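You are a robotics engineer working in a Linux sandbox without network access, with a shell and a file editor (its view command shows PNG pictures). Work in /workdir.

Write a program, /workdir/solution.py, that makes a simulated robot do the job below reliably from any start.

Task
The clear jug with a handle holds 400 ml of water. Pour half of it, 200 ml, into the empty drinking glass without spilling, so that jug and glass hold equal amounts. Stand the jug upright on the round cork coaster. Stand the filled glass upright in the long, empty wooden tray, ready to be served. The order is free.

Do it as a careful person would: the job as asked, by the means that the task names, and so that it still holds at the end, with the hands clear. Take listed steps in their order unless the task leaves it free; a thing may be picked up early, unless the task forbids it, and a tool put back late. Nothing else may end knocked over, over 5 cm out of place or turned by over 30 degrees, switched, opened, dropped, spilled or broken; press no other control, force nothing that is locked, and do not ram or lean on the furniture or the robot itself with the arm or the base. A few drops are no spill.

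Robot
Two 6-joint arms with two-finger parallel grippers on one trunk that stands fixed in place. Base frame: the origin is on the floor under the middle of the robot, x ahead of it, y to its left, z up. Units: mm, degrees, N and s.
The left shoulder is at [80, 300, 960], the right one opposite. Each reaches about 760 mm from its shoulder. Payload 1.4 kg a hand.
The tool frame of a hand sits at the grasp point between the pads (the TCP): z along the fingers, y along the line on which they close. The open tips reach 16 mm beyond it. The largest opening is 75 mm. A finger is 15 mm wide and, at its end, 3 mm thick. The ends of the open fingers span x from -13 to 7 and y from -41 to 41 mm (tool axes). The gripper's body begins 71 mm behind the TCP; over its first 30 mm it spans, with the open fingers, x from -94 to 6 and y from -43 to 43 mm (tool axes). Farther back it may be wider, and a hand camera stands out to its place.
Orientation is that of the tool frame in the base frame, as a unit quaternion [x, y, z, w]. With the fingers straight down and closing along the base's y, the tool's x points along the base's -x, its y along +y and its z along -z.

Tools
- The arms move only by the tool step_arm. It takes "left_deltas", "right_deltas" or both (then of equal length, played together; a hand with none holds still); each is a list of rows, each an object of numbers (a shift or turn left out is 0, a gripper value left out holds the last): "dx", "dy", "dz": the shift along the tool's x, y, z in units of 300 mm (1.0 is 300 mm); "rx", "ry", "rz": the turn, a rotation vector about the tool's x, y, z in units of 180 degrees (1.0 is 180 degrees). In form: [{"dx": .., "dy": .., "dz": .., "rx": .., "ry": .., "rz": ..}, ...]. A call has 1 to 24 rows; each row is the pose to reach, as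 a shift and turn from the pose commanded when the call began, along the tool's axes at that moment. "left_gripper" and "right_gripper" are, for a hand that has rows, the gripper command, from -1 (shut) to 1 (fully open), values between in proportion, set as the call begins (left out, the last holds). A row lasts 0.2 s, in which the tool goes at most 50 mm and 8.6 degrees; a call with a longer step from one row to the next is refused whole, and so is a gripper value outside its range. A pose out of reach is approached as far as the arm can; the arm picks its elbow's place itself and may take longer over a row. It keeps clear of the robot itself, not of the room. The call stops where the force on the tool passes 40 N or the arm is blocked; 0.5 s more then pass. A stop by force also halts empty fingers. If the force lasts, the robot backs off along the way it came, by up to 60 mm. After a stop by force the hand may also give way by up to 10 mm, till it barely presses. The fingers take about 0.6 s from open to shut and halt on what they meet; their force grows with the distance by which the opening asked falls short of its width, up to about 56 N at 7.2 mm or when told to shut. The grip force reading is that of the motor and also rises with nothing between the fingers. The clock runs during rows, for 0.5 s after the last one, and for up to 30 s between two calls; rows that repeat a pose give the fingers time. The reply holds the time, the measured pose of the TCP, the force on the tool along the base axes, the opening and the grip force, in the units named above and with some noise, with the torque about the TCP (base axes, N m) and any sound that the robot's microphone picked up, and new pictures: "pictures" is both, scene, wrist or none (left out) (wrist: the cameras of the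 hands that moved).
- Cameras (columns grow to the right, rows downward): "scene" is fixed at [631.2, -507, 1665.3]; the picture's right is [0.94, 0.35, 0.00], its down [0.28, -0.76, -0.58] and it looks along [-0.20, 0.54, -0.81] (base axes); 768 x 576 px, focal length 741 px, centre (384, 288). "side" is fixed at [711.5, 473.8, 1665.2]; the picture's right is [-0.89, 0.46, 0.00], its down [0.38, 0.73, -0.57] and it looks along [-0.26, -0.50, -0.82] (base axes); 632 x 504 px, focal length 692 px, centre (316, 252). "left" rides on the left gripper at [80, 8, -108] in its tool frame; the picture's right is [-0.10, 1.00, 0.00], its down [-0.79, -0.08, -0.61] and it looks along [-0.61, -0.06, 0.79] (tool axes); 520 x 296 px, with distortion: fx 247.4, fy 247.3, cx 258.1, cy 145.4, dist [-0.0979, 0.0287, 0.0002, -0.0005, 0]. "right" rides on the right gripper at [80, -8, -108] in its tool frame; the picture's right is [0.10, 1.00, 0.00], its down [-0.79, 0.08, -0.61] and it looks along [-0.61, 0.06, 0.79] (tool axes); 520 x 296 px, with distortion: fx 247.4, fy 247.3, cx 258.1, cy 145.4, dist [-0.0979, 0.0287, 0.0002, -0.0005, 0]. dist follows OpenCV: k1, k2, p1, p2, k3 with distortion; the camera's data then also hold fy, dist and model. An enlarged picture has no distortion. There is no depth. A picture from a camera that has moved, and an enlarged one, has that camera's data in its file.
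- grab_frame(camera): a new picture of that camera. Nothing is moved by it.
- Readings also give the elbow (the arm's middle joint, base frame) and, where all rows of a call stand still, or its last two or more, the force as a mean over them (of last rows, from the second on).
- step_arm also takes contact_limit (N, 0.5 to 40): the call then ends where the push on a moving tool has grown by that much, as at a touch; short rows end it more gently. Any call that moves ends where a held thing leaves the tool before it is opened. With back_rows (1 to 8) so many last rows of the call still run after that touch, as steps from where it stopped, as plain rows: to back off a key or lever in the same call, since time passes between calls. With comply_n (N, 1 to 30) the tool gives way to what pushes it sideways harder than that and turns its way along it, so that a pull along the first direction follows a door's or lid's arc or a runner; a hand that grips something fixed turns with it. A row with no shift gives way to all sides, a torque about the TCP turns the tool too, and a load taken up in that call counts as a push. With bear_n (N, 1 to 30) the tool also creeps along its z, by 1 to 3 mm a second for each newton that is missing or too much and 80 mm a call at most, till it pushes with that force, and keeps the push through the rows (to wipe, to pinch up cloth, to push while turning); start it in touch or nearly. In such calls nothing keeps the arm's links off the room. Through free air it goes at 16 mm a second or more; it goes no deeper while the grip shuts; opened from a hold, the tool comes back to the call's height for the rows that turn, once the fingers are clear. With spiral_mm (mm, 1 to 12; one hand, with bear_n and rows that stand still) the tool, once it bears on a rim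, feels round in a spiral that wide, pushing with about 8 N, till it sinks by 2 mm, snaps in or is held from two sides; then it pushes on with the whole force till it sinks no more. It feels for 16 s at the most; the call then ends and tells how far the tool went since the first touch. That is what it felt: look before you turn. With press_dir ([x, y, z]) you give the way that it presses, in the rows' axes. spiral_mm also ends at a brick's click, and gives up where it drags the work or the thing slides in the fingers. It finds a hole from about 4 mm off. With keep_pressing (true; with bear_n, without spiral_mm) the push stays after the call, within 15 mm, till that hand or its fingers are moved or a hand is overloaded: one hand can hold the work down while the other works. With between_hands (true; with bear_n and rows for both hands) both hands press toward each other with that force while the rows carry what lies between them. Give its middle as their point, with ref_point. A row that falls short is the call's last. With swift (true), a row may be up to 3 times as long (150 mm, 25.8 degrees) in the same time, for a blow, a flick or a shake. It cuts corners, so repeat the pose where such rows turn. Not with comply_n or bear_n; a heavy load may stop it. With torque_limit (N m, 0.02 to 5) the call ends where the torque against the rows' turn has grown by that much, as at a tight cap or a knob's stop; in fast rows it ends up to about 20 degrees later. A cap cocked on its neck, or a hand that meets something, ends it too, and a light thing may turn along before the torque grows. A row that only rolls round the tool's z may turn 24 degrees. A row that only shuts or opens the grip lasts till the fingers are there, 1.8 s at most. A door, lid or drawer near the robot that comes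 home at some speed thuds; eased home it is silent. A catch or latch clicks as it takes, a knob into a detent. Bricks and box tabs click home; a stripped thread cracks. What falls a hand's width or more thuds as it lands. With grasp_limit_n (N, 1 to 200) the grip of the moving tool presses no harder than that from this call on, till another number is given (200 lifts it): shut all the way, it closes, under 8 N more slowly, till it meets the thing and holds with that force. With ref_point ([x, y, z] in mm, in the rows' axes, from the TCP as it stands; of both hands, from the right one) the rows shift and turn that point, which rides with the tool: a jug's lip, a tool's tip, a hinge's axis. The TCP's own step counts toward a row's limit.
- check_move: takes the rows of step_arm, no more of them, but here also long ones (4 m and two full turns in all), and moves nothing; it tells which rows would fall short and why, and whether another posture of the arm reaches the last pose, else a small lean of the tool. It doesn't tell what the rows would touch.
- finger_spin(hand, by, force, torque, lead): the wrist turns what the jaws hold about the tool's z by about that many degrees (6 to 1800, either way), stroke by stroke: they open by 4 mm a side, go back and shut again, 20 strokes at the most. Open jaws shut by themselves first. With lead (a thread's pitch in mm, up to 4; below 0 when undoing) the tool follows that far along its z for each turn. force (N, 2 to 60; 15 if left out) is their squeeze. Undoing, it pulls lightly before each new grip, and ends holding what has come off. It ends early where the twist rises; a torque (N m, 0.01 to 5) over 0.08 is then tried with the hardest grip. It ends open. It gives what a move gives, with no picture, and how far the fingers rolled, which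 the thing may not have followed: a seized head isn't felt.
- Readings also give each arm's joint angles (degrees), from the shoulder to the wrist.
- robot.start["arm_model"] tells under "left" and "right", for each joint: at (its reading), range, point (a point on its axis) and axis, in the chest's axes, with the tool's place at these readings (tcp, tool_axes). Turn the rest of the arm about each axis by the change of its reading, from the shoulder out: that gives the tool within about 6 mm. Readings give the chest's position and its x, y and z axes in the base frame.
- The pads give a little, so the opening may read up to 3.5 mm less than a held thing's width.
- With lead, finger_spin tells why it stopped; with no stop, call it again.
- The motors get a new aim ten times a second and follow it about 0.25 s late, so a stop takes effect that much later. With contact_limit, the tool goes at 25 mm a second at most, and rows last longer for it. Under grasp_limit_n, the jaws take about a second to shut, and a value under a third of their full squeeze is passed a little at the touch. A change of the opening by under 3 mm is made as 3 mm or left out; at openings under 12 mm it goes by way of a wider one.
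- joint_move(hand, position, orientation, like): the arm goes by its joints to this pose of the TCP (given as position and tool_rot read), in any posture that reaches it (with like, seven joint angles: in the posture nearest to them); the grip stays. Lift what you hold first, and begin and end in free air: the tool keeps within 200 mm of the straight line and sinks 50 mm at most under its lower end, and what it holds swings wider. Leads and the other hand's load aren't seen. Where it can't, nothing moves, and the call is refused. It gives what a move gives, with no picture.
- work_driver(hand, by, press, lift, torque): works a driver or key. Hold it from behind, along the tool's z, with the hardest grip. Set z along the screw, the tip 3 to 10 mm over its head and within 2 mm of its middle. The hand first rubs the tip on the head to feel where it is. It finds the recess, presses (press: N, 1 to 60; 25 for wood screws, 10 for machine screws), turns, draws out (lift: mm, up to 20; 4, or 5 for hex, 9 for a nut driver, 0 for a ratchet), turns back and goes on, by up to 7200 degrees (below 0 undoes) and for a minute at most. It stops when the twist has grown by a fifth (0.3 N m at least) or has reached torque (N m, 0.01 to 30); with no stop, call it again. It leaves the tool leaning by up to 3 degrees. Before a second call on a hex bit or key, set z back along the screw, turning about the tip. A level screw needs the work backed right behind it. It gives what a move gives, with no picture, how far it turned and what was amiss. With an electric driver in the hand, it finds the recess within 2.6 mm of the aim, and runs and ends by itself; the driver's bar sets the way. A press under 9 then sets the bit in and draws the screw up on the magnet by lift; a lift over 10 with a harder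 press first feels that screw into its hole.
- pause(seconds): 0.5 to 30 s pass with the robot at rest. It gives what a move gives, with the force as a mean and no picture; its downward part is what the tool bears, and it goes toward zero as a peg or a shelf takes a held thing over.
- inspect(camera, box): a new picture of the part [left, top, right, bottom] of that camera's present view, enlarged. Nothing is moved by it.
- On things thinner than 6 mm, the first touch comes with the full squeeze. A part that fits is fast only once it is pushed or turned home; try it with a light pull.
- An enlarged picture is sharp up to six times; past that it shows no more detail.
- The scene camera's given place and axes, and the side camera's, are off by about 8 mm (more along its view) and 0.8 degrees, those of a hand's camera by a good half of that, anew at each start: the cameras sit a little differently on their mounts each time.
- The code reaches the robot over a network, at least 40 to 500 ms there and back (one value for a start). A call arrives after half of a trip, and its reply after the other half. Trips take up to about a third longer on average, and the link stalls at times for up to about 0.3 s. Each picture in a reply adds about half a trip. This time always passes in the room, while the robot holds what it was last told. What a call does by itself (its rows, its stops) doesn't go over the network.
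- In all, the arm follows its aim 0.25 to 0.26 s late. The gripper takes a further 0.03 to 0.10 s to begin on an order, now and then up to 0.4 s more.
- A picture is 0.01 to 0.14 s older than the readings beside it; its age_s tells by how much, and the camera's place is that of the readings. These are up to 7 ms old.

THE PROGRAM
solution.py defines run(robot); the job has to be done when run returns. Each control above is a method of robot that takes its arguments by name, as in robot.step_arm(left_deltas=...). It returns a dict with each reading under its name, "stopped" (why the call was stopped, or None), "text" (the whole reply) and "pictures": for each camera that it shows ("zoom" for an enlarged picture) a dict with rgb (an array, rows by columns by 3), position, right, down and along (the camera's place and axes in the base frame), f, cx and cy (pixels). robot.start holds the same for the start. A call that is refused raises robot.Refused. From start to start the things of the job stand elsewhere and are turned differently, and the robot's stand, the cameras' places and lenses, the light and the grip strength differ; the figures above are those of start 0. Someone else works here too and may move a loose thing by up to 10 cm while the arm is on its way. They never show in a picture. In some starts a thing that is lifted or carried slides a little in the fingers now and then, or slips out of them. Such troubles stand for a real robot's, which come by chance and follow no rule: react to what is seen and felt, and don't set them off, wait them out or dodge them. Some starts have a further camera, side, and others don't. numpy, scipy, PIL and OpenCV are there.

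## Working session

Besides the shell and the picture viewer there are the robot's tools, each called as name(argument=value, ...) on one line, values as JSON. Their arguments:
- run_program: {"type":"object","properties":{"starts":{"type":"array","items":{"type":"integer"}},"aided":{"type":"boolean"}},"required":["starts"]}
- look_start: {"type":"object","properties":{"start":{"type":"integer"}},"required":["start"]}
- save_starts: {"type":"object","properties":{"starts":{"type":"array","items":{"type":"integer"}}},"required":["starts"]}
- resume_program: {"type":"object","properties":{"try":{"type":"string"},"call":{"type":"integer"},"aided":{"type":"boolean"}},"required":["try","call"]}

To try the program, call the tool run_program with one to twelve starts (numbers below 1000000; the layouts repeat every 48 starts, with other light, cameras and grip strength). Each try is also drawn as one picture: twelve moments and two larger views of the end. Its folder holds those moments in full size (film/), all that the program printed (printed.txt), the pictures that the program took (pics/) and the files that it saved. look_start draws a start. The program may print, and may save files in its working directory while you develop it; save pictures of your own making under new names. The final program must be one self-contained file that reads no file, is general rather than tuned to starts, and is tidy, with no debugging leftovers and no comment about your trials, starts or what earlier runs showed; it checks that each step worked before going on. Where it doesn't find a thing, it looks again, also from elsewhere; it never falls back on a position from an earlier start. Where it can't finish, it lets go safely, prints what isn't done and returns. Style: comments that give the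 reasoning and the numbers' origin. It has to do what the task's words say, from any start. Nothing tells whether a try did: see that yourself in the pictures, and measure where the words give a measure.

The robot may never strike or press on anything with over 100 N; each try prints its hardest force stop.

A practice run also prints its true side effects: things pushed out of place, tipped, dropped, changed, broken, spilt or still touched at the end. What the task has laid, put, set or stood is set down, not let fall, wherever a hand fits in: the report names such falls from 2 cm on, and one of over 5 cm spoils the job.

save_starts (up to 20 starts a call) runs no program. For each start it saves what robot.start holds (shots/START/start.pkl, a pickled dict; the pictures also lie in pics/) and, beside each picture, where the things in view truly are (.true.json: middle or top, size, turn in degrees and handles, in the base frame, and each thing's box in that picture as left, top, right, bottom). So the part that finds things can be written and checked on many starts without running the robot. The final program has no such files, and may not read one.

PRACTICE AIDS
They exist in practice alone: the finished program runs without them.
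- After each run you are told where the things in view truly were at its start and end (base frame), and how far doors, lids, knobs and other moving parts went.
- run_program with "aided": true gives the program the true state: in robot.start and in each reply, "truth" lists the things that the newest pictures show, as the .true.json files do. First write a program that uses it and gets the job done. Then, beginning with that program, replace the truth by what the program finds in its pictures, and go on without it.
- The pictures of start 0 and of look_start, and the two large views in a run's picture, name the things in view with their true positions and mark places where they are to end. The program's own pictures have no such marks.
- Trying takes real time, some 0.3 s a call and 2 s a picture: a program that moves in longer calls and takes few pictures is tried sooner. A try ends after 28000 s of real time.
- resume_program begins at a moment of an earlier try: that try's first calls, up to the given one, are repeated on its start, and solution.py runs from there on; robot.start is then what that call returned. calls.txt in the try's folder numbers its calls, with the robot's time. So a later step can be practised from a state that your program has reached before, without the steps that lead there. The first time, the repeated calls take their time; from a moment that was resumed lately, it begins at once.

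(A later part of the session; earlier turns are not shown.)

```bash
cd /workdir; cat src/b_arm.py; cat dev/t_5.py; cat dev/off.py; cat dev/ed.py; cat dev/mk.sh
```

```text
# ---------------------------------------------------------------- the arms

SHUT = 2.0  # empty fingers read less than this; the thinnest wall, 2.5 mm and curved, reads over 4


class Arm:
    """One arm: its kinematics in closed form, and moves that allow for its soft joints.

    Joints here: base yaw, upper arm over level, elbow, wrist pitch, wrist yaw and roll.
    Lengths and ranges are those of robot.start["arm_model"], put into these terms.
    """
    UPPER, FORE = 264.0, 252.2
    LOW = np.array([-140, -28, -11.7, -74.2, -88, -118])
    HIGH = np.array([140, 178, 161, 101.7, 88, 118])
    BENT = 22.0  # with a straighter elbow, friction reads as a force of 40 N and stops the arm
    STIFFNESS = np.array([80, 80, 80, 10, 10, 10])  # N m/rad, from the sag under a known load
    FRICTION = np.array([0.21, 0.67, 0.3, 0.38, 0.34, 0.29])  # degrees by which a joint stops short of its order
    # x, y, z and radius in the tool frame: fingers, body, motor, camera and its rod, wrist
    HAND = np.array([*([x, side * y, z, r] for side in (-1, 1) for x, y, z, r in
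                       ((-3, 30, 4, 14), (-20, 28, -30, 27), (-20, 25, -85, 32), (-65, 22, -85, 34))),
                     [-95, 0, -135, 38], [87, 0, -117, 27], [35, 0, -135, 20], [-44, 0, -160, 48]])
    RADII = np.r_[HAND[:, 3], 52, 42, 42, 48]

    def __init__(self, robot, side):
        self.robot, self.side = robot, side
        self.sign = 1 if side == "left" else -1
        self.base = np.array([60, 300 * self.sign, 960])
        self.reading = robot.start
        self.mass, self.load_at = 0.0, np.zeros(3)  # kg, and where that weighs in the tool frame
        self.aim = self.order = self.joints(self.pose)  # wanted, and told to the motors
        self.drift = np.zeros(6)  # which way each joint went last, from -1 to 1
        self.bias = np.zeros(6)  # learnt: what the joints fall short by beyond sag and friction

    @property
    def pose(self):
        pose = shift(*self.reading[self.side + "_position"])
        pose[:3, :3] = Rotation.from_quat(self.reading[self.side + "_tool_rot"]).as_matrix()
        return pose

    @property
    def target(self):
        return self.frames(self.aim)[-1]

    @property
    def opening(self):
        return self.reading[self.side + "_opening"]

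    def frames(self, joints):
        """The frames of the six joints, then that of the tool."""
        q = np.moveaxis(joints, -1, 0)
        links = (shift(*self.base) @ turn("z", q[0]), shift(20, 0, 0) @ turn("y", -q[1]),
                 shift(self.UPPER, 0, 0) @ turn("y", q[2]), shift(self.FORE, 0, 0) @ turn("y", q[3]),
                 shift(74, 0, 0) @ turn("z", q[4]), turn("y", 90) @ turn("z", q[5]), shift(44.3, 0, 166.5))
        frames = [links[0]]
        for link in links[1:]:
            frames.append(frames[-1] @ link)
        return frames

    def joints(self, pose):
        """Joint angles for tool poses. Out of reach, the elbow comes out bent backwards."""
        wrist = moved(pose, [[-44.3, 0, -166.5]])[..., 0, :] - self.base
        yaw = bearing(wrist)
        local = turn("z", -yaw) @ pose
        pitch = np.arctan2(-local[..., 2, 2], local[..., 0, 2])
        sideways = np.degrees(np.arcsin(np.clip(local[..., 1, 2], -1, 1)))
        rest = turn("y", -90) @ turn("z", -sideways) @ turn("y", -np.degrees(pitch)) @ local
        out = np.hypot(wrist[..., 0], wrist[..., 1]) - 20 - 74 * np.cos(pitch)
        up = wrist[..., 2] + 74 * np.sin(pitch)
        cosine = (out ** 2 + up ** 2 - self.UPPER ** 2 - self.FORE ** 2) / (2 * self.UPPER * self.FORE)
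        elbow = np.arccos(np.clip(cosine, -1, 1)) - np.maximum(cosine - 1, 0) * 3
        upper = np.arctan2(up, out) + np.arctan2(self.FORE * np.sin(elbow), self.UPPER + self.FORE * np.cos(elbow))
        return np.stack([yaw, *np.degrees([upper, elbow, pitch - elbow + upper]), sideways, bearing(rest[..., 0])], -1)

    def sag(self, joints, mass, load_at):
        """What to add to the joints so that a load bends them back to where they should be."""
        frames = self.frames(joints)
        load = (frames[-1][..., :3, :3] @ load_at[..., None])[..., 0] + frames[-1][..., :3, 3]
        levers = [sign * np.cross(frame[..., :3, axis], load - frame[..., :3, 3])[..., 2]
                  for frame, axis, sign in zip(frames, (2, 1, 1, 1, 2, 2), (1, -1, 1, 1, 1, 1))]
        return np.degrees(9.81e-3 * np.asarray(mass)[..., None] * np.stack(levers, -1) / self.STIFFNESS)

    def droop(self, joints, mass, load_at):
        """How many mm a load pulls the tool from its order."""
        ordered = self.frames(joints + self.sag(joints, mass, load_at))[-1]
        return np.linalg.norm((ordered - self.frames(joints)[-1])[..., :3, 3], axis=-1)

    def balls(self, joints):
        """Centres of the balls that stand for the hand and forearm; their radii are RADII."""
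        frames = self.frames(joints)
        forearm = moved(frames[2], [[x, 0, 0] for x in (0, 85, 170, self.FORE)])
        return np.concatenate([moved(frames[-1], self.HAND[:, :3]), forearm], -2)

    def margin(self, joints):
        """Degrees left to the nearest joint end. A nearly straight elbow counts as an end."""
        return np.minimum(np.minimum(joints - self.LOW, self.HIGH - joints).min(-1), 1.25 * (joints[..., 2] - self.BENT) + 5)

    def follow(self, path, pace=30.0, mass=None, learn=True):
        """Goes along joint angles, by at most pace mm a row, while the load changes to mass."""
        mass = self.mass if mass is None else mass
        masses = np.linspace(self.mass, mass, len(path)) if np.isscalar(mass) else mass
        if self.mass and np.maximum(self.LOW - path, path - self.HIGH).max() > 8:  # the load would be tipped
            raise Trouble(f"the {self.side} arm can't follow with its load")
        allowance = self.sag(path, masses, self.load_at)
        for k, move in enumerate(np.diff([self.joints(self.pose), *path], axis=0)):
            self.drift = np.clip(self.drift + move / (1.2 * self.FRICTION), -1, 1)
            allowance[k] += self.FRICTION * self.drift
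        orders = path + allowance + self.bias
        orders[:, 1:4] += (self.BENT - orders[:, 2:3]).clip(0) * [0.49, 1, -0.51]  # draws the wrist straight back
        orders = np.vstack([self.order, orders.clip(self.LOW + 1, self.HIGH - 1)])
        poses = self.frames(orders)[-1]
        steps = inverse(poses[:-1]) @ poses[1:]
        # A row may go 50 mm or 8.6 degrees, so a degree counts as 6 mm.
        way = np.maximum(np.linalg.norm(steps[:, :3, 3], axis=1), 6 * np.linalg.norm(rotation_of(steps), axis=1))
        way = np.r_[0, np.cumsum(way + 1e-6)]
        count = int(way[-1] / pace) + 3
        speed = np.minimum(1, np.minimum(np.arange(count) + 1, count - np.arange(count)) / 3)  # eases in and out
        marks = np.cumsum(speed) / speed.sum() * way[-1]
        orders, aims = (np.stack([np.interp(marks, way, column) for column in joints.T], -1)
                        for joints in (orders, np.vstack([self.aim, path])))
        under = np.linalg.norm((self.frames(orders)[-1] - self.frames(aims)[-1])[:, :3, 3], axis=1)
        for rows in np.array_split(np.arange(count), -(-count // 24)):
            part = orders[rows]
            # Rows that end with the tool far under its order, by some 33 mm and 3 mm for each newton, are taken
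            # for blocked, and the arm then sinks with its load. Moves by the joints aren't judged so.
            if masses[-1] and under[rows[-1]] > 29 + 32 * masses[-1]:
                for piece in np.array_split(part, -(-len(part) // 4)):
                    self.swing(piece[-1])
                    self.check()
                self.wait(0.8)  # they leave a stretched arm swaying by up to 30 mm, for about one period
            else:
                steps = inverse(self.frames(self.order)[-1]) @ self.frames(part)[-1]
                deltas = np.c_[steps[:, :3, 3] / 300, rotation_of(steps) / 180]
                self.step([dict(zip(("dx", "dy", "dz", "rx", "ry", "rz"), row)) for row in deltas.tolist()])
                self.order = part[-1]
        self.aim, self.mass = path[-1], masses[-1]
        if learn:
            self.bias = np.clip(self.order - allowance[-1] - self.joints(self.pose), -6, 6)

    def step(self, rows, **options):
        self.reading = self.robot.step_arm(**{self.side + "_deltas": rows}, **options)
        self.check()

    def swing(self, order):
        pose = self.frames(order)[-1]
        self.reading = self.robot.joint_move(
            hand=self.side, position=pose[:3, 3].tolist(), like=self.reading[self.side + "_joint angles"],
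            orientation=Rotation.from_matrix(pose[:3, :3]).as_quat().tolist())
        self.order = order

    def check(self):
        """A stop drops the motors' order for one that isn't told, so they are then given a known one again."""
        reason = self.reading["stopped"] or "out of reach" in self.reading["text"] and "it can't get there"
        if reason:
            self.wait(0.5)
            self.mass *= self.opening > SHUT
            self.aim, self.bias, self.drift = self.joints(self.pose), np.zeros(6), np.zeros(6)
            self.swing(self.aim + self.sag(self.aim, self.mass, self.load_at))
            raise Trouble(f"the {self.side} arm stopped: {reason}")

    def straight(self, pose, **options):
        self.follow(self.joints(between(self.target, pose)), **options)

    def settle(self):
        """Takes out what the last move fell short by."""
        self.follow(self.aim[None])

    def wait(self, seconds):
        self.reading = self.robot.pause(seconds=seconds)

    def relax(self):
        """Orders the arm to where it stands, so that it doesn't spring when the fingers let go."""
        self.mass, self.bias, self.drift = 0.0, np.zeros(6), np.zeros(6)
        self.follow(self.joints(self.pose)[None], pace=10, learn=False)

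    def grip(self, opening):
        self.step([{}], **{self.side + "_gripper": opening / 37.5 - 1})

exec(open('/workdir/dev/t_room.py').read().split("if __name__=='__main__':\n    L")[0])
L,A,pl=setup(10);P=pl.places;P['jug']=standing(429,-119,-105,756);P['glass']=standing(750,126,0);P['tray']=standing(766,114,-92)
p=shift(752.8,100.6,932.2);p[:3,:3]=Rotation.from_quat([0.074, 0.815, -0.043, 0.573]).as_matrix()
L.aim=L.joints(p);print(L.aim)
rm,r=pl.route(L,PARK(L));print(rm)
F=L.frames(r)[-1];b=L.balls(r)
print(np.c_[r,F[:,:3,3],L.margin(r),pl.gap(b,Arm.RADII,()),np.array([(np.linalg.norm(b-b.clip(*box),axis=-1)-Arm.RADII).min(-1) for box in FURNITURE[[0,5,6,7]]]).T][:20])
import sys,pickle,json,time;sys.path.insert(0,'dev')
for f in('a_head','b_arm','c_plan','d_sight'): exec(open(f'/workdir/src/{f}.py').read())
def layout(s):
    T={};d=pickle.load(open(f'/workdir/shots/{s}/start.pkl','rb'))
    for c in d['pictures']:
        for t in json.load(open(f'/workdir/shots/{s}/pics/000_{c}.true.json'))['things']:
            if 'centre' in t or t['name'] not in T: T[t['name']]=t
    P={}
    for k,n in(('jug','water jug'),('glass','tumbler'),('coaster','coaster'),('tray','string tray')):
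        c=T[n].get('centre',T[n].get('top'));P[k]=standing(c[0],c[1],T[n]['yaw'] if k!='glass' else 0)
    P['jug']=P['jug']@shift(-17.5,0,0)
    return d,P
PK={}
def PARK(a): return PK[a.side]
def setup(s):
    d,P=layout(s)
    class R: start=d
    L,A=Arm(R,'left'),Arm(R,'right');ey=Eyes(R,[L,A]);pl=Planner([L,A],{},ey.shown)
    for a in(L,A): PK[a.side]=pl.parking(a,[c.given[:3,3] for c in ey.cameras])
    for a in(L,A): a.aim=a.joints(PARK(a))
    pl.places=P
    return L,A,pl
np.set_printoptions(legacy='1.25')
def play(s,P2=None):
    L,A,pl=setup(s);P=pl.places;t=time.time();out=[];rs=[]
    if P2: P2(P)
    def go(arm,pose):
        rm,r=pl.route(arm,pose);g=pl.gap(arm.balls(r),Arm.RADII,());z=arm.frames(r)[-1][:,2,3];rs.append((int(rm),int(min(g.min()-min(g[0],g[-1],36),0)),int(z.min()-min(z[0],z[-1]))));arm.aim=r[-1]
    def take(h):
        go(h.arm,pl.viewpoint(h.arm,h.name,bearing((P[h.name]@h.grip)[:3,2])));go(h.arm,h.outside(P[h.name]@h.grip));h.arm.aim=h.arm.joints(P[h.name]@h.grip)
    def deliver(h,start,liking=None):
        sc,room,end,way=pl.landing(h,start,*pl.goals(h),liking);P[h.name]=end;o=h.outside(end@h.grip)
        h.arm.aim=h.arm.joints(shift(0,0,90)@o@turn('y',15) if h.by_handle else shift(0,0,15)@o);go(h.arm,PARK(h.arm))
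        return 'r%d lift%d sw%d'%(room,way[-1][2,3]-750,wrapped(heading_of(end)-heading_of(start)))
    try:
        for k in range(3):
            H=Hold(A,'jug',0.72,HANDLE_GRIP,P['jug'],True);h=pl.standing_room(H,P['jug']);out.append('h%d'%h)
            if h>0.8*GOOD: break
            lk=pl.handle_liking(H);hd=pl.pinch('jug',0.72,[A],lk);take(hd);out.append('[p%d %s]'%(np.degrees(np.arcsin(-hd.grip[2,2])).round(),deliver(hd,P['jug'],lk)))
        take(H);A.aim=A.joints(shift(0,0,30)@P['jug']@H.grip);J=P.pop('jug');hd,fl,sl,way=pl.pour(H);P['jug']=J;R=pouring(P['glass'],hd,READY,fl,sl);A.aim=A.joints(R@H.grip);del P['jug']
        out.append('pour %d %d t%d r%d'%(hd,fl-750,rotation_of(sl)[2].round(),pl.loaded(H,pouring(P['glass'],hd,POURING_TILTS,fl,sl)).min()))
        js=pouring(P['glass'],hd,np.array([READY,50,80]),fl,sl);w=pl.watch(L,H,js);out.append('w%.2f/%.2f a%d'%(pl.shown(L,w,moved(P['glass'],HULLS['glass'])),pl.shown(L,w,moved(js,HULLS['jug'][36:49]).reshape(-1,3)),wrapped(bearing(w[:3,2])-heading_of(js[-1]))));go(L,w);go(L,PARK(L));H.mass=.52;out.append('back '+deliver(H,R))
        g=pl.pinch('glass',.42,[L,A]);take(g);out.append('serve %s p%d %s'%(g.arm.side[0],np.degrees(np.arcsin(-g.grip[2,2])).round(),deliver(g,P['glass'])))
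        out.append(str((inverse(P['tray'])@P['glass'])[:2,3].round().astype(int)))
    except Trouble as e: out.append('TROUBLE '+str(e))
    return ' '.join(out)+' pk%d,%d'%tuple(a.joints(PARK(a))[0].round() for a in(L,A))+' routes %s t%.0f'%((sorted(r[0] for r in rs)[:3],min(r[1] for r in rs),min(r[2] for r in rs)),time.time()-t)
if __name__=='__main__':
  for s in range(36): print(s,play(s))
def sub(p,a,b):
    s=open(p).read();assert s.count(a)==1,(p,a,s.count(a));open(p,'w').write(s.replace(a,b))
def cut(p,a,b,new):
    s=open(p).read();i=s.index(a);j=s.index(b,i) if b else len(s);open(p,'w').write(s[:i]+new+s[j:])
A,B,C,D,E=['/workdir/src/'+f+'.py' for f in('a_head','b_arm','c_plan','d_sight','e_job')]
T,M,O=['/workdir/dev/'+f+'.py' for f in('trace','mock','off')]
#!/bin/sh
cd /workdir; cat src/a_head.py src/b_arm.py src/c_plan.py src/d_sight.py src/e_job.py "$@" > solution.py; python -m py_compile solution.py && wc -l solution.py
```

```bash
cd /workdir; cat src/e_job.py
```

```text
# ---------------------------------------------------------------- the job

THINGS = ("coaster", "tray", "jug", "glass")
EMPTY = {"jug": 0.32, "glass": 0.22}  # kg, from how far they bend the arm
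STANDS_ON = {"jug": 6, "glass": 4}  # the coaster's thickness, and that of the tray's floor
STATED = 400.0  # ml in the jug, by the task
OFF_COASTER = 16.0  # so far from the coaster's middle, the jug's foot of radius 44 overhangs it by 10 mm
ROUNDS = 14  # the job takes two to four; the rest are for slips and things that get moved


class Pouring:
    """The right hand tips the jug over the glass while the left hand's camera watches both."""

    def __init__(self, job, heading, floor, slant):
        self.job, self.hold, self.arm, self.glass = job, job.hold, job.right, job.places["glass"]
        self.heading, self.floor, self.slant, self.tilt = heading, floor, slant, READY
        self.righting = np.eye(4)  # sets the camera's place right, by the glass that stands before it
        self.dry = 0.0  # lines in the empty glass that could pass for the water's edge

    def poses(self, tilts):
        return pouring(self.glass, self.heading, tilts, self.floor, self.slant)

    def view(self, points):
        view = self.job.eyes.hand(self.job.left, points)
        view.camera = self.righting @ view.camera
        return view

    def jug_view(self):
        return self.view(moved(self.hold.pose, np.vstack([ring(60, 182), ring(50, 70)])))

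    def glass_view(self):
        view = self.view(around("glass", self.glass, 12))
        if view.rate("glass", self.glass, 0.7 * view.scale(self.glass[:3, 3]), 2) < 0.2:
            raise Trouble("the glass has been moved")
        return view

    def miss(self, pose):
        """How far the lip of a jug at this pose is from its place."""
        return np.linalg.norm(moved(pose, [LIP]) - moved(self.poses(self.tilt), [LIP]))

    def strayed(self):
        """Whether the lip has left its place. It may be 25 mm off before the stream meets the rim."""
        pose, rating = self.jug_view().fit("jug", self.hold.pose, 5, 5, 2.5, self.arm.pose[:3, 3])
        return rating < 0.18 or self.miss(pose) > 17

    def level(self):
        """Reads the ml in the glass off the edge of the water, and tells whether that showed."""
        heights, clarity = self.glass_view().water("glass", self.glass)
        amounts = np.array([volume("glass", height) for height in heights])
        clarity = (clarity - 0.7 * self.dry) * (amounts > self.job.poured - 20) * (amounts < self.job.poured + 110)
        if clarity.max() > 0.22:
            self.job.poured = amounts[clarity.argmax()]
        return clarity.max() > 0.22

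    def tip(self, tilt, pace=12):
        poses, self.tilt = self.poses(np.linspace(self.tilt, tilt, 12)), tilt
        self.hold.mass = self.job.mass("jug")
        self.arm.follow(self.arm.joints(poses @ self.hold.grip), pace=pace, mass=self.hold.mass, learn=False)

    def aim(self, tilt, within):
        """Brings the lip to its place, at a tilt at which nothing runs yet."""
        for count in range(5):
            pose = self.job.eyes.held(self.hold, self.jug_view())
            if pose is None:
                raise Trouble("the jug's mouth is not to be seen")
            self.job.hangs(pose)
            self.job.check_handle()
            if self.tilt == tilt and self.miss(pose) < within + count:
                return
            self.glass_view()
            self.tilt, self.slant = tilt, self.job.plan.pouring_slant(self.hold, self.heading, self.floor)
            self.arm.straight(self.poses(tilt) @ self.hold.grip, pace=12)
        raise Trouble("the lip doesn't come to rest over the glass")

    def stream(self, goal):
        """Tips the jug by little steps till the glass seems to hold goal. Tells whether the lip kept its place."""
        job, last, then, late = self.job, self.job.poured, 0.0, 4.0
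        while True:
            self.level()
            now = self.arm.reading["clock"]
            rate, left = max(0, job.poured - last) / (now - then), goal - job.poured
            last, then = job.poured, now
            if left < rate:
                return True
            if self.strayed():
                return False
            # Water comes at 64 degrees, and each further degree lets out 17 ml.
            due = 63 + job.poured / 17 + (STATED - 2 * job.half()) / 17
            late = self.tilt - due if rate > 2 else late  # the tilt is only known to some degrees
            if self.tilt > due + late + 5:
                raise Trouble("the water in the glass is not seen to rise")
            # A step is as big as will bring a third of what is missing, less what is still running.
            step = max(np.clip((left / 3 + 4 - rate) / 17, 0, 1.1), min(2, due - 2 - self.tilt) * (rate < 1))
            if step > 0.1:
                self.tip(self.tilt + step)
            else:
                self.arm.wait(0.5)

    def run(self, righting):
        self.righting, job, goal = righting, self.job, self.job.half()
        try:
            for tilt, within in ((38, 18), (48, 10), (56, 6)):
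                self.aim(tilt, within)
            if not job.poured:
                self.dry = self.glass_view().water("glass", self.glass)[1].clip(0)
            for _ in range(5):
                # Waves lift the water's edge by some ml, and some ml more run while the jug tips back.
                # The two about cancel, but the last word is a picture of still water.
                steady = self.stream(goal)
                self.tip(max(56, self.tilt - 8) if steady else 56, 30)
                self.arm.wait(2.5)
                job.shared = self.level() and job.poured > goal - 8
                if job.shared:
                    break
                if not steady:
                    self.aim(56, 6)
        finally:
            self.tip(READY, 40)


class Job:
    def __init__(self, robot):
        self.robot = robot
        self.arms = self.left, self.right = Arm(robot, "left"), Arm(robot, "right")
        self.eyes = Eyes(robot, self.arms)
        self.places = {}  # the things that stand on the desk
        self.plan = Planner(self.arms, self.places, self.eyes.shown)
        lenses = [camera.given[:3, 3] for camera in self.eyes.cameras]
        self.parking = {arm: self.plan.parking(arm, lenses) for arm in self.arms}
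        self.hold = None  # set while fingers are at a vessel
        self.inside = False  # they have gone on to straddle its wall or handle
        self.view = None  # the last close look at a standing vessel
        self.fills = []  # measures of what the jug held at first
        self.poured = 0.0
        self.shared = self.spilled = False
        self.surveyed = False  # all things have been seen standing since a hand last took one

    def mass(self, name):
        return EMPTY[name] + (STATED - self.poured if name == "jug" else self.poured) / 1000

    # ------------------------------------------------------------ looking

    def travel(self, arm, pose, least_room=-8):
        room, route = self.plan.route(arm, pose)
        if room < least_room:
            raise Trouble(f"something is in the {arm.side} arm's way")
        arm.follow(route, pace=40)

    def park(self, arm):
        if distance(arm.target, self.parking[arm]) > 1:
            self.travel(arm, self.parking[arm], -np.inf)
            arm.grip(75)

    def covered(self):
        """Whether the jug stands or hangs over the coaster, which then shows dimly and bent, or not at all."""
        jug = self.jug()
        return jug is not None and "coaster" in self.places and distance(jug, self.places["coaster"]) < 60

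    def jug(self):
        return self.hold.pose if self.hold and self.hold.name == "jug" else self.places.get("jug")

    def refresh(self):
        """Takes each thing's place from the surest fixed camera that has seen it."""
        heights = dict.fromkeys(THINGS, DESK)
        if len(self.places.keys() & {"coaster", "tray"}) == 2:
            for name in self.places.keys() & STANDS_ON:
                heights[name] += STANDS_ON[name] * (self.off_goal(name) < 40)
        self.eyes.match(heights)
        for name, z in heights.items():
            if self.eyes.seers(name):
                self.places[name] = self.eyes.seers(name)[0].place(name, z)
            elif name in self.places:
                self.places[name] = standing(*self.places[name][:2, 3], heading_of(self.places[name]), z)

    def track(self, names=None):
        """Follows the standing things by the fixed cameras, or looks for the named ones anywhere.

        Tells for each whether it is "still", "moved" or, with None, not seen.
        """
        found, wides = {}, {}
        for name in names or [name for name in THINGS if name in self.places]:
            slack = 25 if name == "coaster" and self.covered() else 10
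            jug = self.jug() if found.get("jug", True) else None
            found[name] = self.eyes.find(name, self.places.get(name), bool(names), jug, slack, wides)
            self.refresh()
        return found

    def survey(self):
        """Finds all things anew; a hand goes to look for what the fixed cameras don't see."""
        self.surveyed = False
        for name, found in self.track(THINGS).items():
            if not found and not (name == "coaster" and self.covered()):
                self.eyes.forget(name)
                self.seek(name)
        self.refresh()
        self.surveyed = True

    def seek(self, name):
        """Looks over the desk from several sides, with the hand well above all that stands there."""
        for arm, x, y, heading in ((self.right, 300, -120, 0), (self.left, 300, 120, -10), (self.right, 330, -330, 45),
                                   (self.left, 330, 330, -50), (self.right, 430, -60, 10), (self.left, 240, 0, -30)):
            self.travel(arm, shift(x, y, 985) @ pointing(heading, 80))
            self.eyes.calibrate(arm)
            found = self.track([name])[name]
            for guess in [] if found else self.eyes.hand(arm).search(name, 4):
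                place, _, rating = self.locate(arm, name, guess, 15)
                found = rating > 0.45 and (name != "glass" or distance(place, self.places["jug"]) > 70)
                if found:
                    self.places[name] = place
                    self.refresh()
                    break
            self.park(arm)
            if found:
                return
        raise Trouble(f"the {name} is not to be seen standing anywhere")

    def locate(self, arm, name, guess, doubt):
        """A standing thing by a hand's camera: its place, the tilted pose that it shows in, and the rating.

        The hand is truly turned some degrees from its reading, so the thing seems to lean. Standing
        it upright about the fingertips takes that error out.
        """
        self.view = self.eyes.hand(arm, around(name, guess, 1.5 * doubt))
        self.view.level = self.poured and level_of("glass", self.poured)
        seen, rating = self.view.fit_standing(name, guess, doubt, 11, 3, arm.pose[:3, 3])
        return levelled(seen, arm.pose[:3, 3]), seen, rating

    def correct(self, name, place):
        """Sets the fixed cameras right by where a hand has found a thing."""
        before, seers = self.places[name], self.eyes.seers(name)
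        known = seers and seers[0].doubt < 6
        self.places[name] = standing(*place[:2, 3], heading_of(place), before[2, 3])
        for camera in seers:
            camera.learn(name, self.places[name])
        self.refresh()
        # What only a hand has seen goes along, once the change is due to the arms' errors and not the cameras'.
        for other in self.places:
            if known and not self.eyes.seers(other):
                self.places[other] = shift(*(self.places[name] - before)[:3, 3]) @ self.places[other]

    def confirm(self, name, place, rating):
        """Checks that nothing has been moved, and that the fixed cameras agree with a hand's look."""
        found = self.track()
        shifted = [other for other in found if found[other] == "moved"]
        if shifted or distance(place, self.places[name]) > 30:
            raise Trouble(f"the {(shifted or [name])[0]} has been moved")
        if rating < 0.18 and not found[name]:  # stray lines reach that rating, so it takes a second witness
            raise Trouble(f"the {name} is not surely before the hand")
        self.correct(name, place)

    def off_goal(self, name):
        """How far the jug is from the coaster's middle, or the glass from the room that it has in the tray."""
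        if name == "jug":
            return distance(self.places["jug"], self.places["coaster"])
        local = (inverse(self.places["tray"]) @ self.places["glass"])[:2, 3]
        return np.linalg.norm((abs(local) - [86, 26]).clip(0))

    # ------------------------------------------------------------ taking and standing

    def look(self, hold):
        """Looks at a vessel from where the hand will come, and gives its place as this arm reckons it."""
        arm, name = hold.arm, hold.name
        self.travel(arm, self.plan.viewpoint(arm, name, bearing((self.places[name] @ hold.grip)[:3, 2])))
        self.eyes.calibrate(arm)
        place, seen, rating = self.locate(arm, name, self.places[name], 18)
        if rating < 0.35:
            raise Trouble(f"the {name} is not where it was")
        if name == "jug" and not self.poured:
            self.measure_fill(seen)
        if distance(place, self.places[name]) > 25:
            # Either it was moved while the arm hid it, or the fixed cameras are far off.
            self.park(arm)
            if self.track()[name] == "still" or not self.eyes.seers(name):
                for camera in self.eyes.cameras:
                    camera.distrust()
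                self.correct(name, place)
        self.confirm(name, place, rating)
        return place

    def take(self, hold, place):
        """Looks at a vessel from just outside the grip until the hand is lined up, and takes it up."""
        arm, name = hold.arm, hold.name
        # Jaws that stand this wide pass the bar or the wall with some 10 or 20 mm to spare.
        arm.grip(32 if hold.by_handle else 44)
        self.travel(arm, hold.outside(place @ hold.grip))
        self.hold = hold
        for count in range(5):
            arm.settle()
            found, seen, rating = self.locate(arm, name, place, 9)
            if rating < 0.11:
                raise Trouble(f"the {name} is not before the hand")
            wanted = found @ hold.grip
            wanted[:3, :3] = (seen @ hold.grip)[:3, :3]
            miss = np.linalg.norm((hold.outside(wanted) - arm.pose)[:3, 3])
            if miss > 40:
                raise Trouble(f"the {name} has been moved")
            # So near, the fingers hide much and sights scatter by some mm, so later ones count by half.
            place, hand = (between(place, found, 3)[1], between(hand, wanted, 3)[1]) if count else (found, wanted)
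            if miss < (10 if count else 7):
                break
            arm.straight(hold.outside(hand), pace=15)
        else:
            raise Trouble(f"the hand doesn't come to rest before the {name}")
        self.confirm(name, place, rating)
        self.inside, self.surveyed = True, False
        arm.straight(hand, pace=8)
        arm.settle()
        arm.grip(0)
        if not (10 < arm.opening < 21 if hold.by_handle else SHUT < arm.opening < 22):
            raise Trouble(f"the fingers missed the {name}")
        arm.relax()
        hold.home = self.places.pop(name)
        hold.grip = hold.planned = inverse(standing(*hold.home[:2, 3], heading_of(place), hold.home[2, 3])) @ arm.pose
        self.eyes.forget(name)
        arm.load_at = (inverse(hold.grip) @ WEIGHS_AT[name])[:3]
        lift = arm.joints(between(arm.target, shift(0, 0, DESK + LIFT + 4 - hold.home[2, 3]) @ arm.target))
        arm.follow(np.vstack([[arm.aim] * 9, lift]), pace=8, learn=False,
                   mass=np.r_[np.linspace(0, hold.mass, 9), np.full(len(lift), hold.mass)])

    def hangs(self, pose):
        """Corrects the grip by how the held vessel is seen to hang; it sags and slides in the fingers."""
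        self.hold.grip = inverse(pose) @ self.hold.arm.pose

    def review(self):
        """Looks at the held vessel and at the standing things. Tells whether these are where they were."""
        self.hold.arm.settle()
        pose = self.eyes.held(self.hold)
        if pose is not None:
            self.hangs(pose)
        return "moved" not in self.track().values()

    def carry(self, way):
        """Takes the held vessel along a way, with a look after each stage. Gives up where something has changed."""
        hold, arm, grip = self.hold, self.hold.arm, self.hold.grip
        margin = min(GOOD, arm.margin(arm.joints(way @ grip)).min())
        while len(way) > 1:
            stage = self.plan.stage(hold, way)
            arm.follow(arm.joints(stage @ hold.grip), pace=20)
            way = way[len(stage) - 1:]
            if (not self.review() or angle_between(grip, hold.grip) > 12
                    or arm.margin(arm.joints(way @ hold.grip)).min() < margin - 10):
                return False
        return True

    def deliver(self):
        """Carries the held vessel to its goal, looks whether it hangs right over it, and stands it there."""
        hold, arm, arrived = self.hold, self.hold.arm, False
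        self.review()
        for count in range(9):
            if not arrived:
                room, end, way = self.plan.delivery(hold, self.liking(hold.name))
                arrived = self.carry(way)
            # A grip that has changed may have taken the room that the plan counted on.
            elif self.plan.loaded(hold, np.array([way[-1], end]), skip=["tray"]).min() < min(room, GOOD) - 7:
                arrived = False
            elif (distance(hold.pose, way[-1]) < 6 + count
                  and np.linalg.norm(rotation_of(inverse(way[-1]) @ hold.pose)[:2]) < 3.5 + count / 2):
                return self.lower(end)
            else:
                arrived = self.carry(between(arm.target @ inverse(hold.grip), way[-1]))
        raise Trouble(f"the {hold.name} doesn't come to rest over its place")

    def lower(self, end):
        """Lowers the held vessel till the hand no longer follows, and eases the arm of its load there.

        The steps are small, as the soft wrist shoves the foot aside by as much as it is ordered too low.
        """
        arm, lags = self.hold.arm, []
        for height in range(12, -50, -5):
            arm.straight(shift(0, 0, height) @ end @ self.hold.grip, pace=6, learn=False)
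            lags.append(arm.pose[2, 3] - arm.target[2, 3])
            if lags[-1] > min(lags) + 4:
                break
        touch = arm.joints(shift(0, 0, lags[-1] - 3) @ arm.target)
        arm.follow(np.array([touch] * 9), pace=6, mass=0.0, learn=False)
        self.withdraw()

    def withdraw(self):
        """Opens the fingers and draws them clear of the vessel."""
        hold, arm = self.hold, self.hold.arm
        place = self.places.setdefault(hold.name, standing(*hold.pose[:2, 3], heading_of(hold.pose)))
        if self.inside:
            arm.relax()
            arm.grip(32 if hold.by_handle else 44)
            # A jug that rocks flat may bring its handle deeper in between the fingers.
            deeper = min(0, (inverse(arm.pose) @ place @ HANDLE_GRIP)[2, 3]) if hold.by_handle else 0
            arm.straight(hold.outside(arm.target) @ shift(0, 0, deeper), pace=10)
        self.hold, self.inside = None, False
        arm.straight(shift(0, 0, 90) @ arm.target @ turn("y", 15) if hold.by_handle else shift(0, 0, 15) @ arm.target)

    def clear(self):
        """Ends whatever the hands are at, safely, and takes them out of the way."""
        hold = self.hold
        if hold and hold.arm.mass and hold.arm.opening > SHUT:
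            self.park(self.left if hold.arm is self.right else self.right)
            self.deliver()
        elif hold:
            self.withdraw()
        for arm in self.arms:
            self.park(arm)

    def let_go(self):
        """The last resort: whatever is still held is stood down right below where it hangs."""
        for _ in range(3):
            try:
                if self.hold and self.hold.arm.mass:
                    self.lower(standing(*self.hold.pose[:2, 3], heading_of(self.hold.pose)))
                return self.clear()
            except (Trouble, self.robot.Refused) as trouble:
                print(f"Trouble: {trouble}.")

    # ------------------------------------------------------------ pouring

    def measure_fill(self, seen):
        heights, clarity = self.view.water("jug", seen)
        clarity[(heights < 50) | (heights > 95)] = 0
        if clarity.max() > 0.35:
            self.fills.append(volume("jug", heights[clarity.argmax()]))

    def half(self):
        """The ml to pour. The jug's level reads to within 20 ml; only beyond that does it overrule the task's figure."""
        fill = np.median(self.fills) if self.fills else STATED
        return np.interp(abs(fill - STATED), [15, 30], [STATED, fill]) / 2

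    def check_handle(self):
        """The hand makes up for a jug that has swivelled a little; beyond that it is better taken anew."""
        if angle_between(self.hold.grip, self.hold.planned) > 28:
            raise Trouble("the jug has turned in the fingers")

    def approach(self):
        """Brings the jug up to the glass, wherever that stands by then."""
        self.review()
        for _ in range(5):
            self.check_handle()
            heading, floor, slant, way = self.plan.pour(self.hold)
            if self.carry(way):
                return Pouring(self, heading, floor, slant)
        raise Trouble("the jug doesn't get to the glass")

    def pour(self):
        """Brings the jug up to the glass and the left hand's camera up to both, and pours."""
        pouring = self.approach()
        self.travel(self.left, self.plan.watch(self.left, self.hold, pouring.poses(np.array([READY, 50, 80]))))
        self.eyes.calibrate(self.left)
        place, seen, rating = self.locate(self.left, "glass", pouring.glass, 15)
        if rating < 0.35 or distance(place, pouring.glass) > 35 or self.track()["glass"] == "moved":
            raise Trouble("the glass has been moved")
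        pouring.run(pouring.glass @ inverse(seen))
        self.park(self.left)

    # ------------------------------------------------------------ the whole

    def undone(self):
        undone = [] if self.shared else ["the water is not shared"]
        if not self.surveyed:
            return undone + ["jug and glass are not seen to stand where they should"]
        return (undone + ["the jug is not on the coaster"] * int(self.off_goal("jug") > OFF_COASTER)
                + ["the glass is not in the tray"] * int(self.off_goal("glass") > 10))

    def handle(self):
        return Hold(self.right, "jug", self.mass("jug"), HANDLE_GRIP, self.places.get("jug"), by_handle=True)

    def liking(self, name):
        """A jug that is still to be poured from should be stood with its handle toward the hand."""
        return self.plan.handle_liking(self.handle()) if name == "jug" and not self.shared else None

    def next_hold(self, arms, least_room):
        """How to take the vessel that is to be moved next."""
        if not self.shared and self.plan.standing_room(self.handle(), self.places["jug"]) > least_room:
            return self.handle()
        if not self.shared or self.off_goal("jug") > OFF_COASTER:
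            return self.plan.pinch("jug", self.mass("jug"), [self.right], self.liking("jug"))
        return self.plan.pinch("glass", self.mass("glass"), arms)

    def advance(self):
        """Does the next thing that is to do. The grip is chosen anew once a hand has looked."""
        hold = self.next_hold(self.arms, 0.8 * GOOD)
        place = self.look(hold)
        again = self.next_hold([hold.arm], 0.6 * GOOD)
        if again.name != hold.name:
            return
        self.take(again, between(place, self.places[hold.name], 3)[1])
        if again.by_handle:
            self.pour()
        self.deliver()


def run(robot):
    job = Job(robot)
    for arm in job.arms:
        arm.straight(shift(*arm.target[:2, 3], 990) @ pointing(bearing(arm.target[:3, 3] - arm.base), 70))
    troubles = []
    for rounds_left in range(ROUNDS, -1, -1):
        try:
            job.clear()
            job.survey()
            if not (job.undone() and rounds_left):
                break
            job.advance()
            troubles.clear()
        except (Trouble, robot.Refused) as trouble:
            print(f"Trouble: {trouble}.")
            troubles.append(str(trouble))
            if troubles.count(str(trouble)) == 4:
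                break
    job.let_go()
    print("Not done: " + "; ".join(job.undone()) + "." if job.undone() else f"Done: the glass holds {job.poured:.0f} ml.")
```

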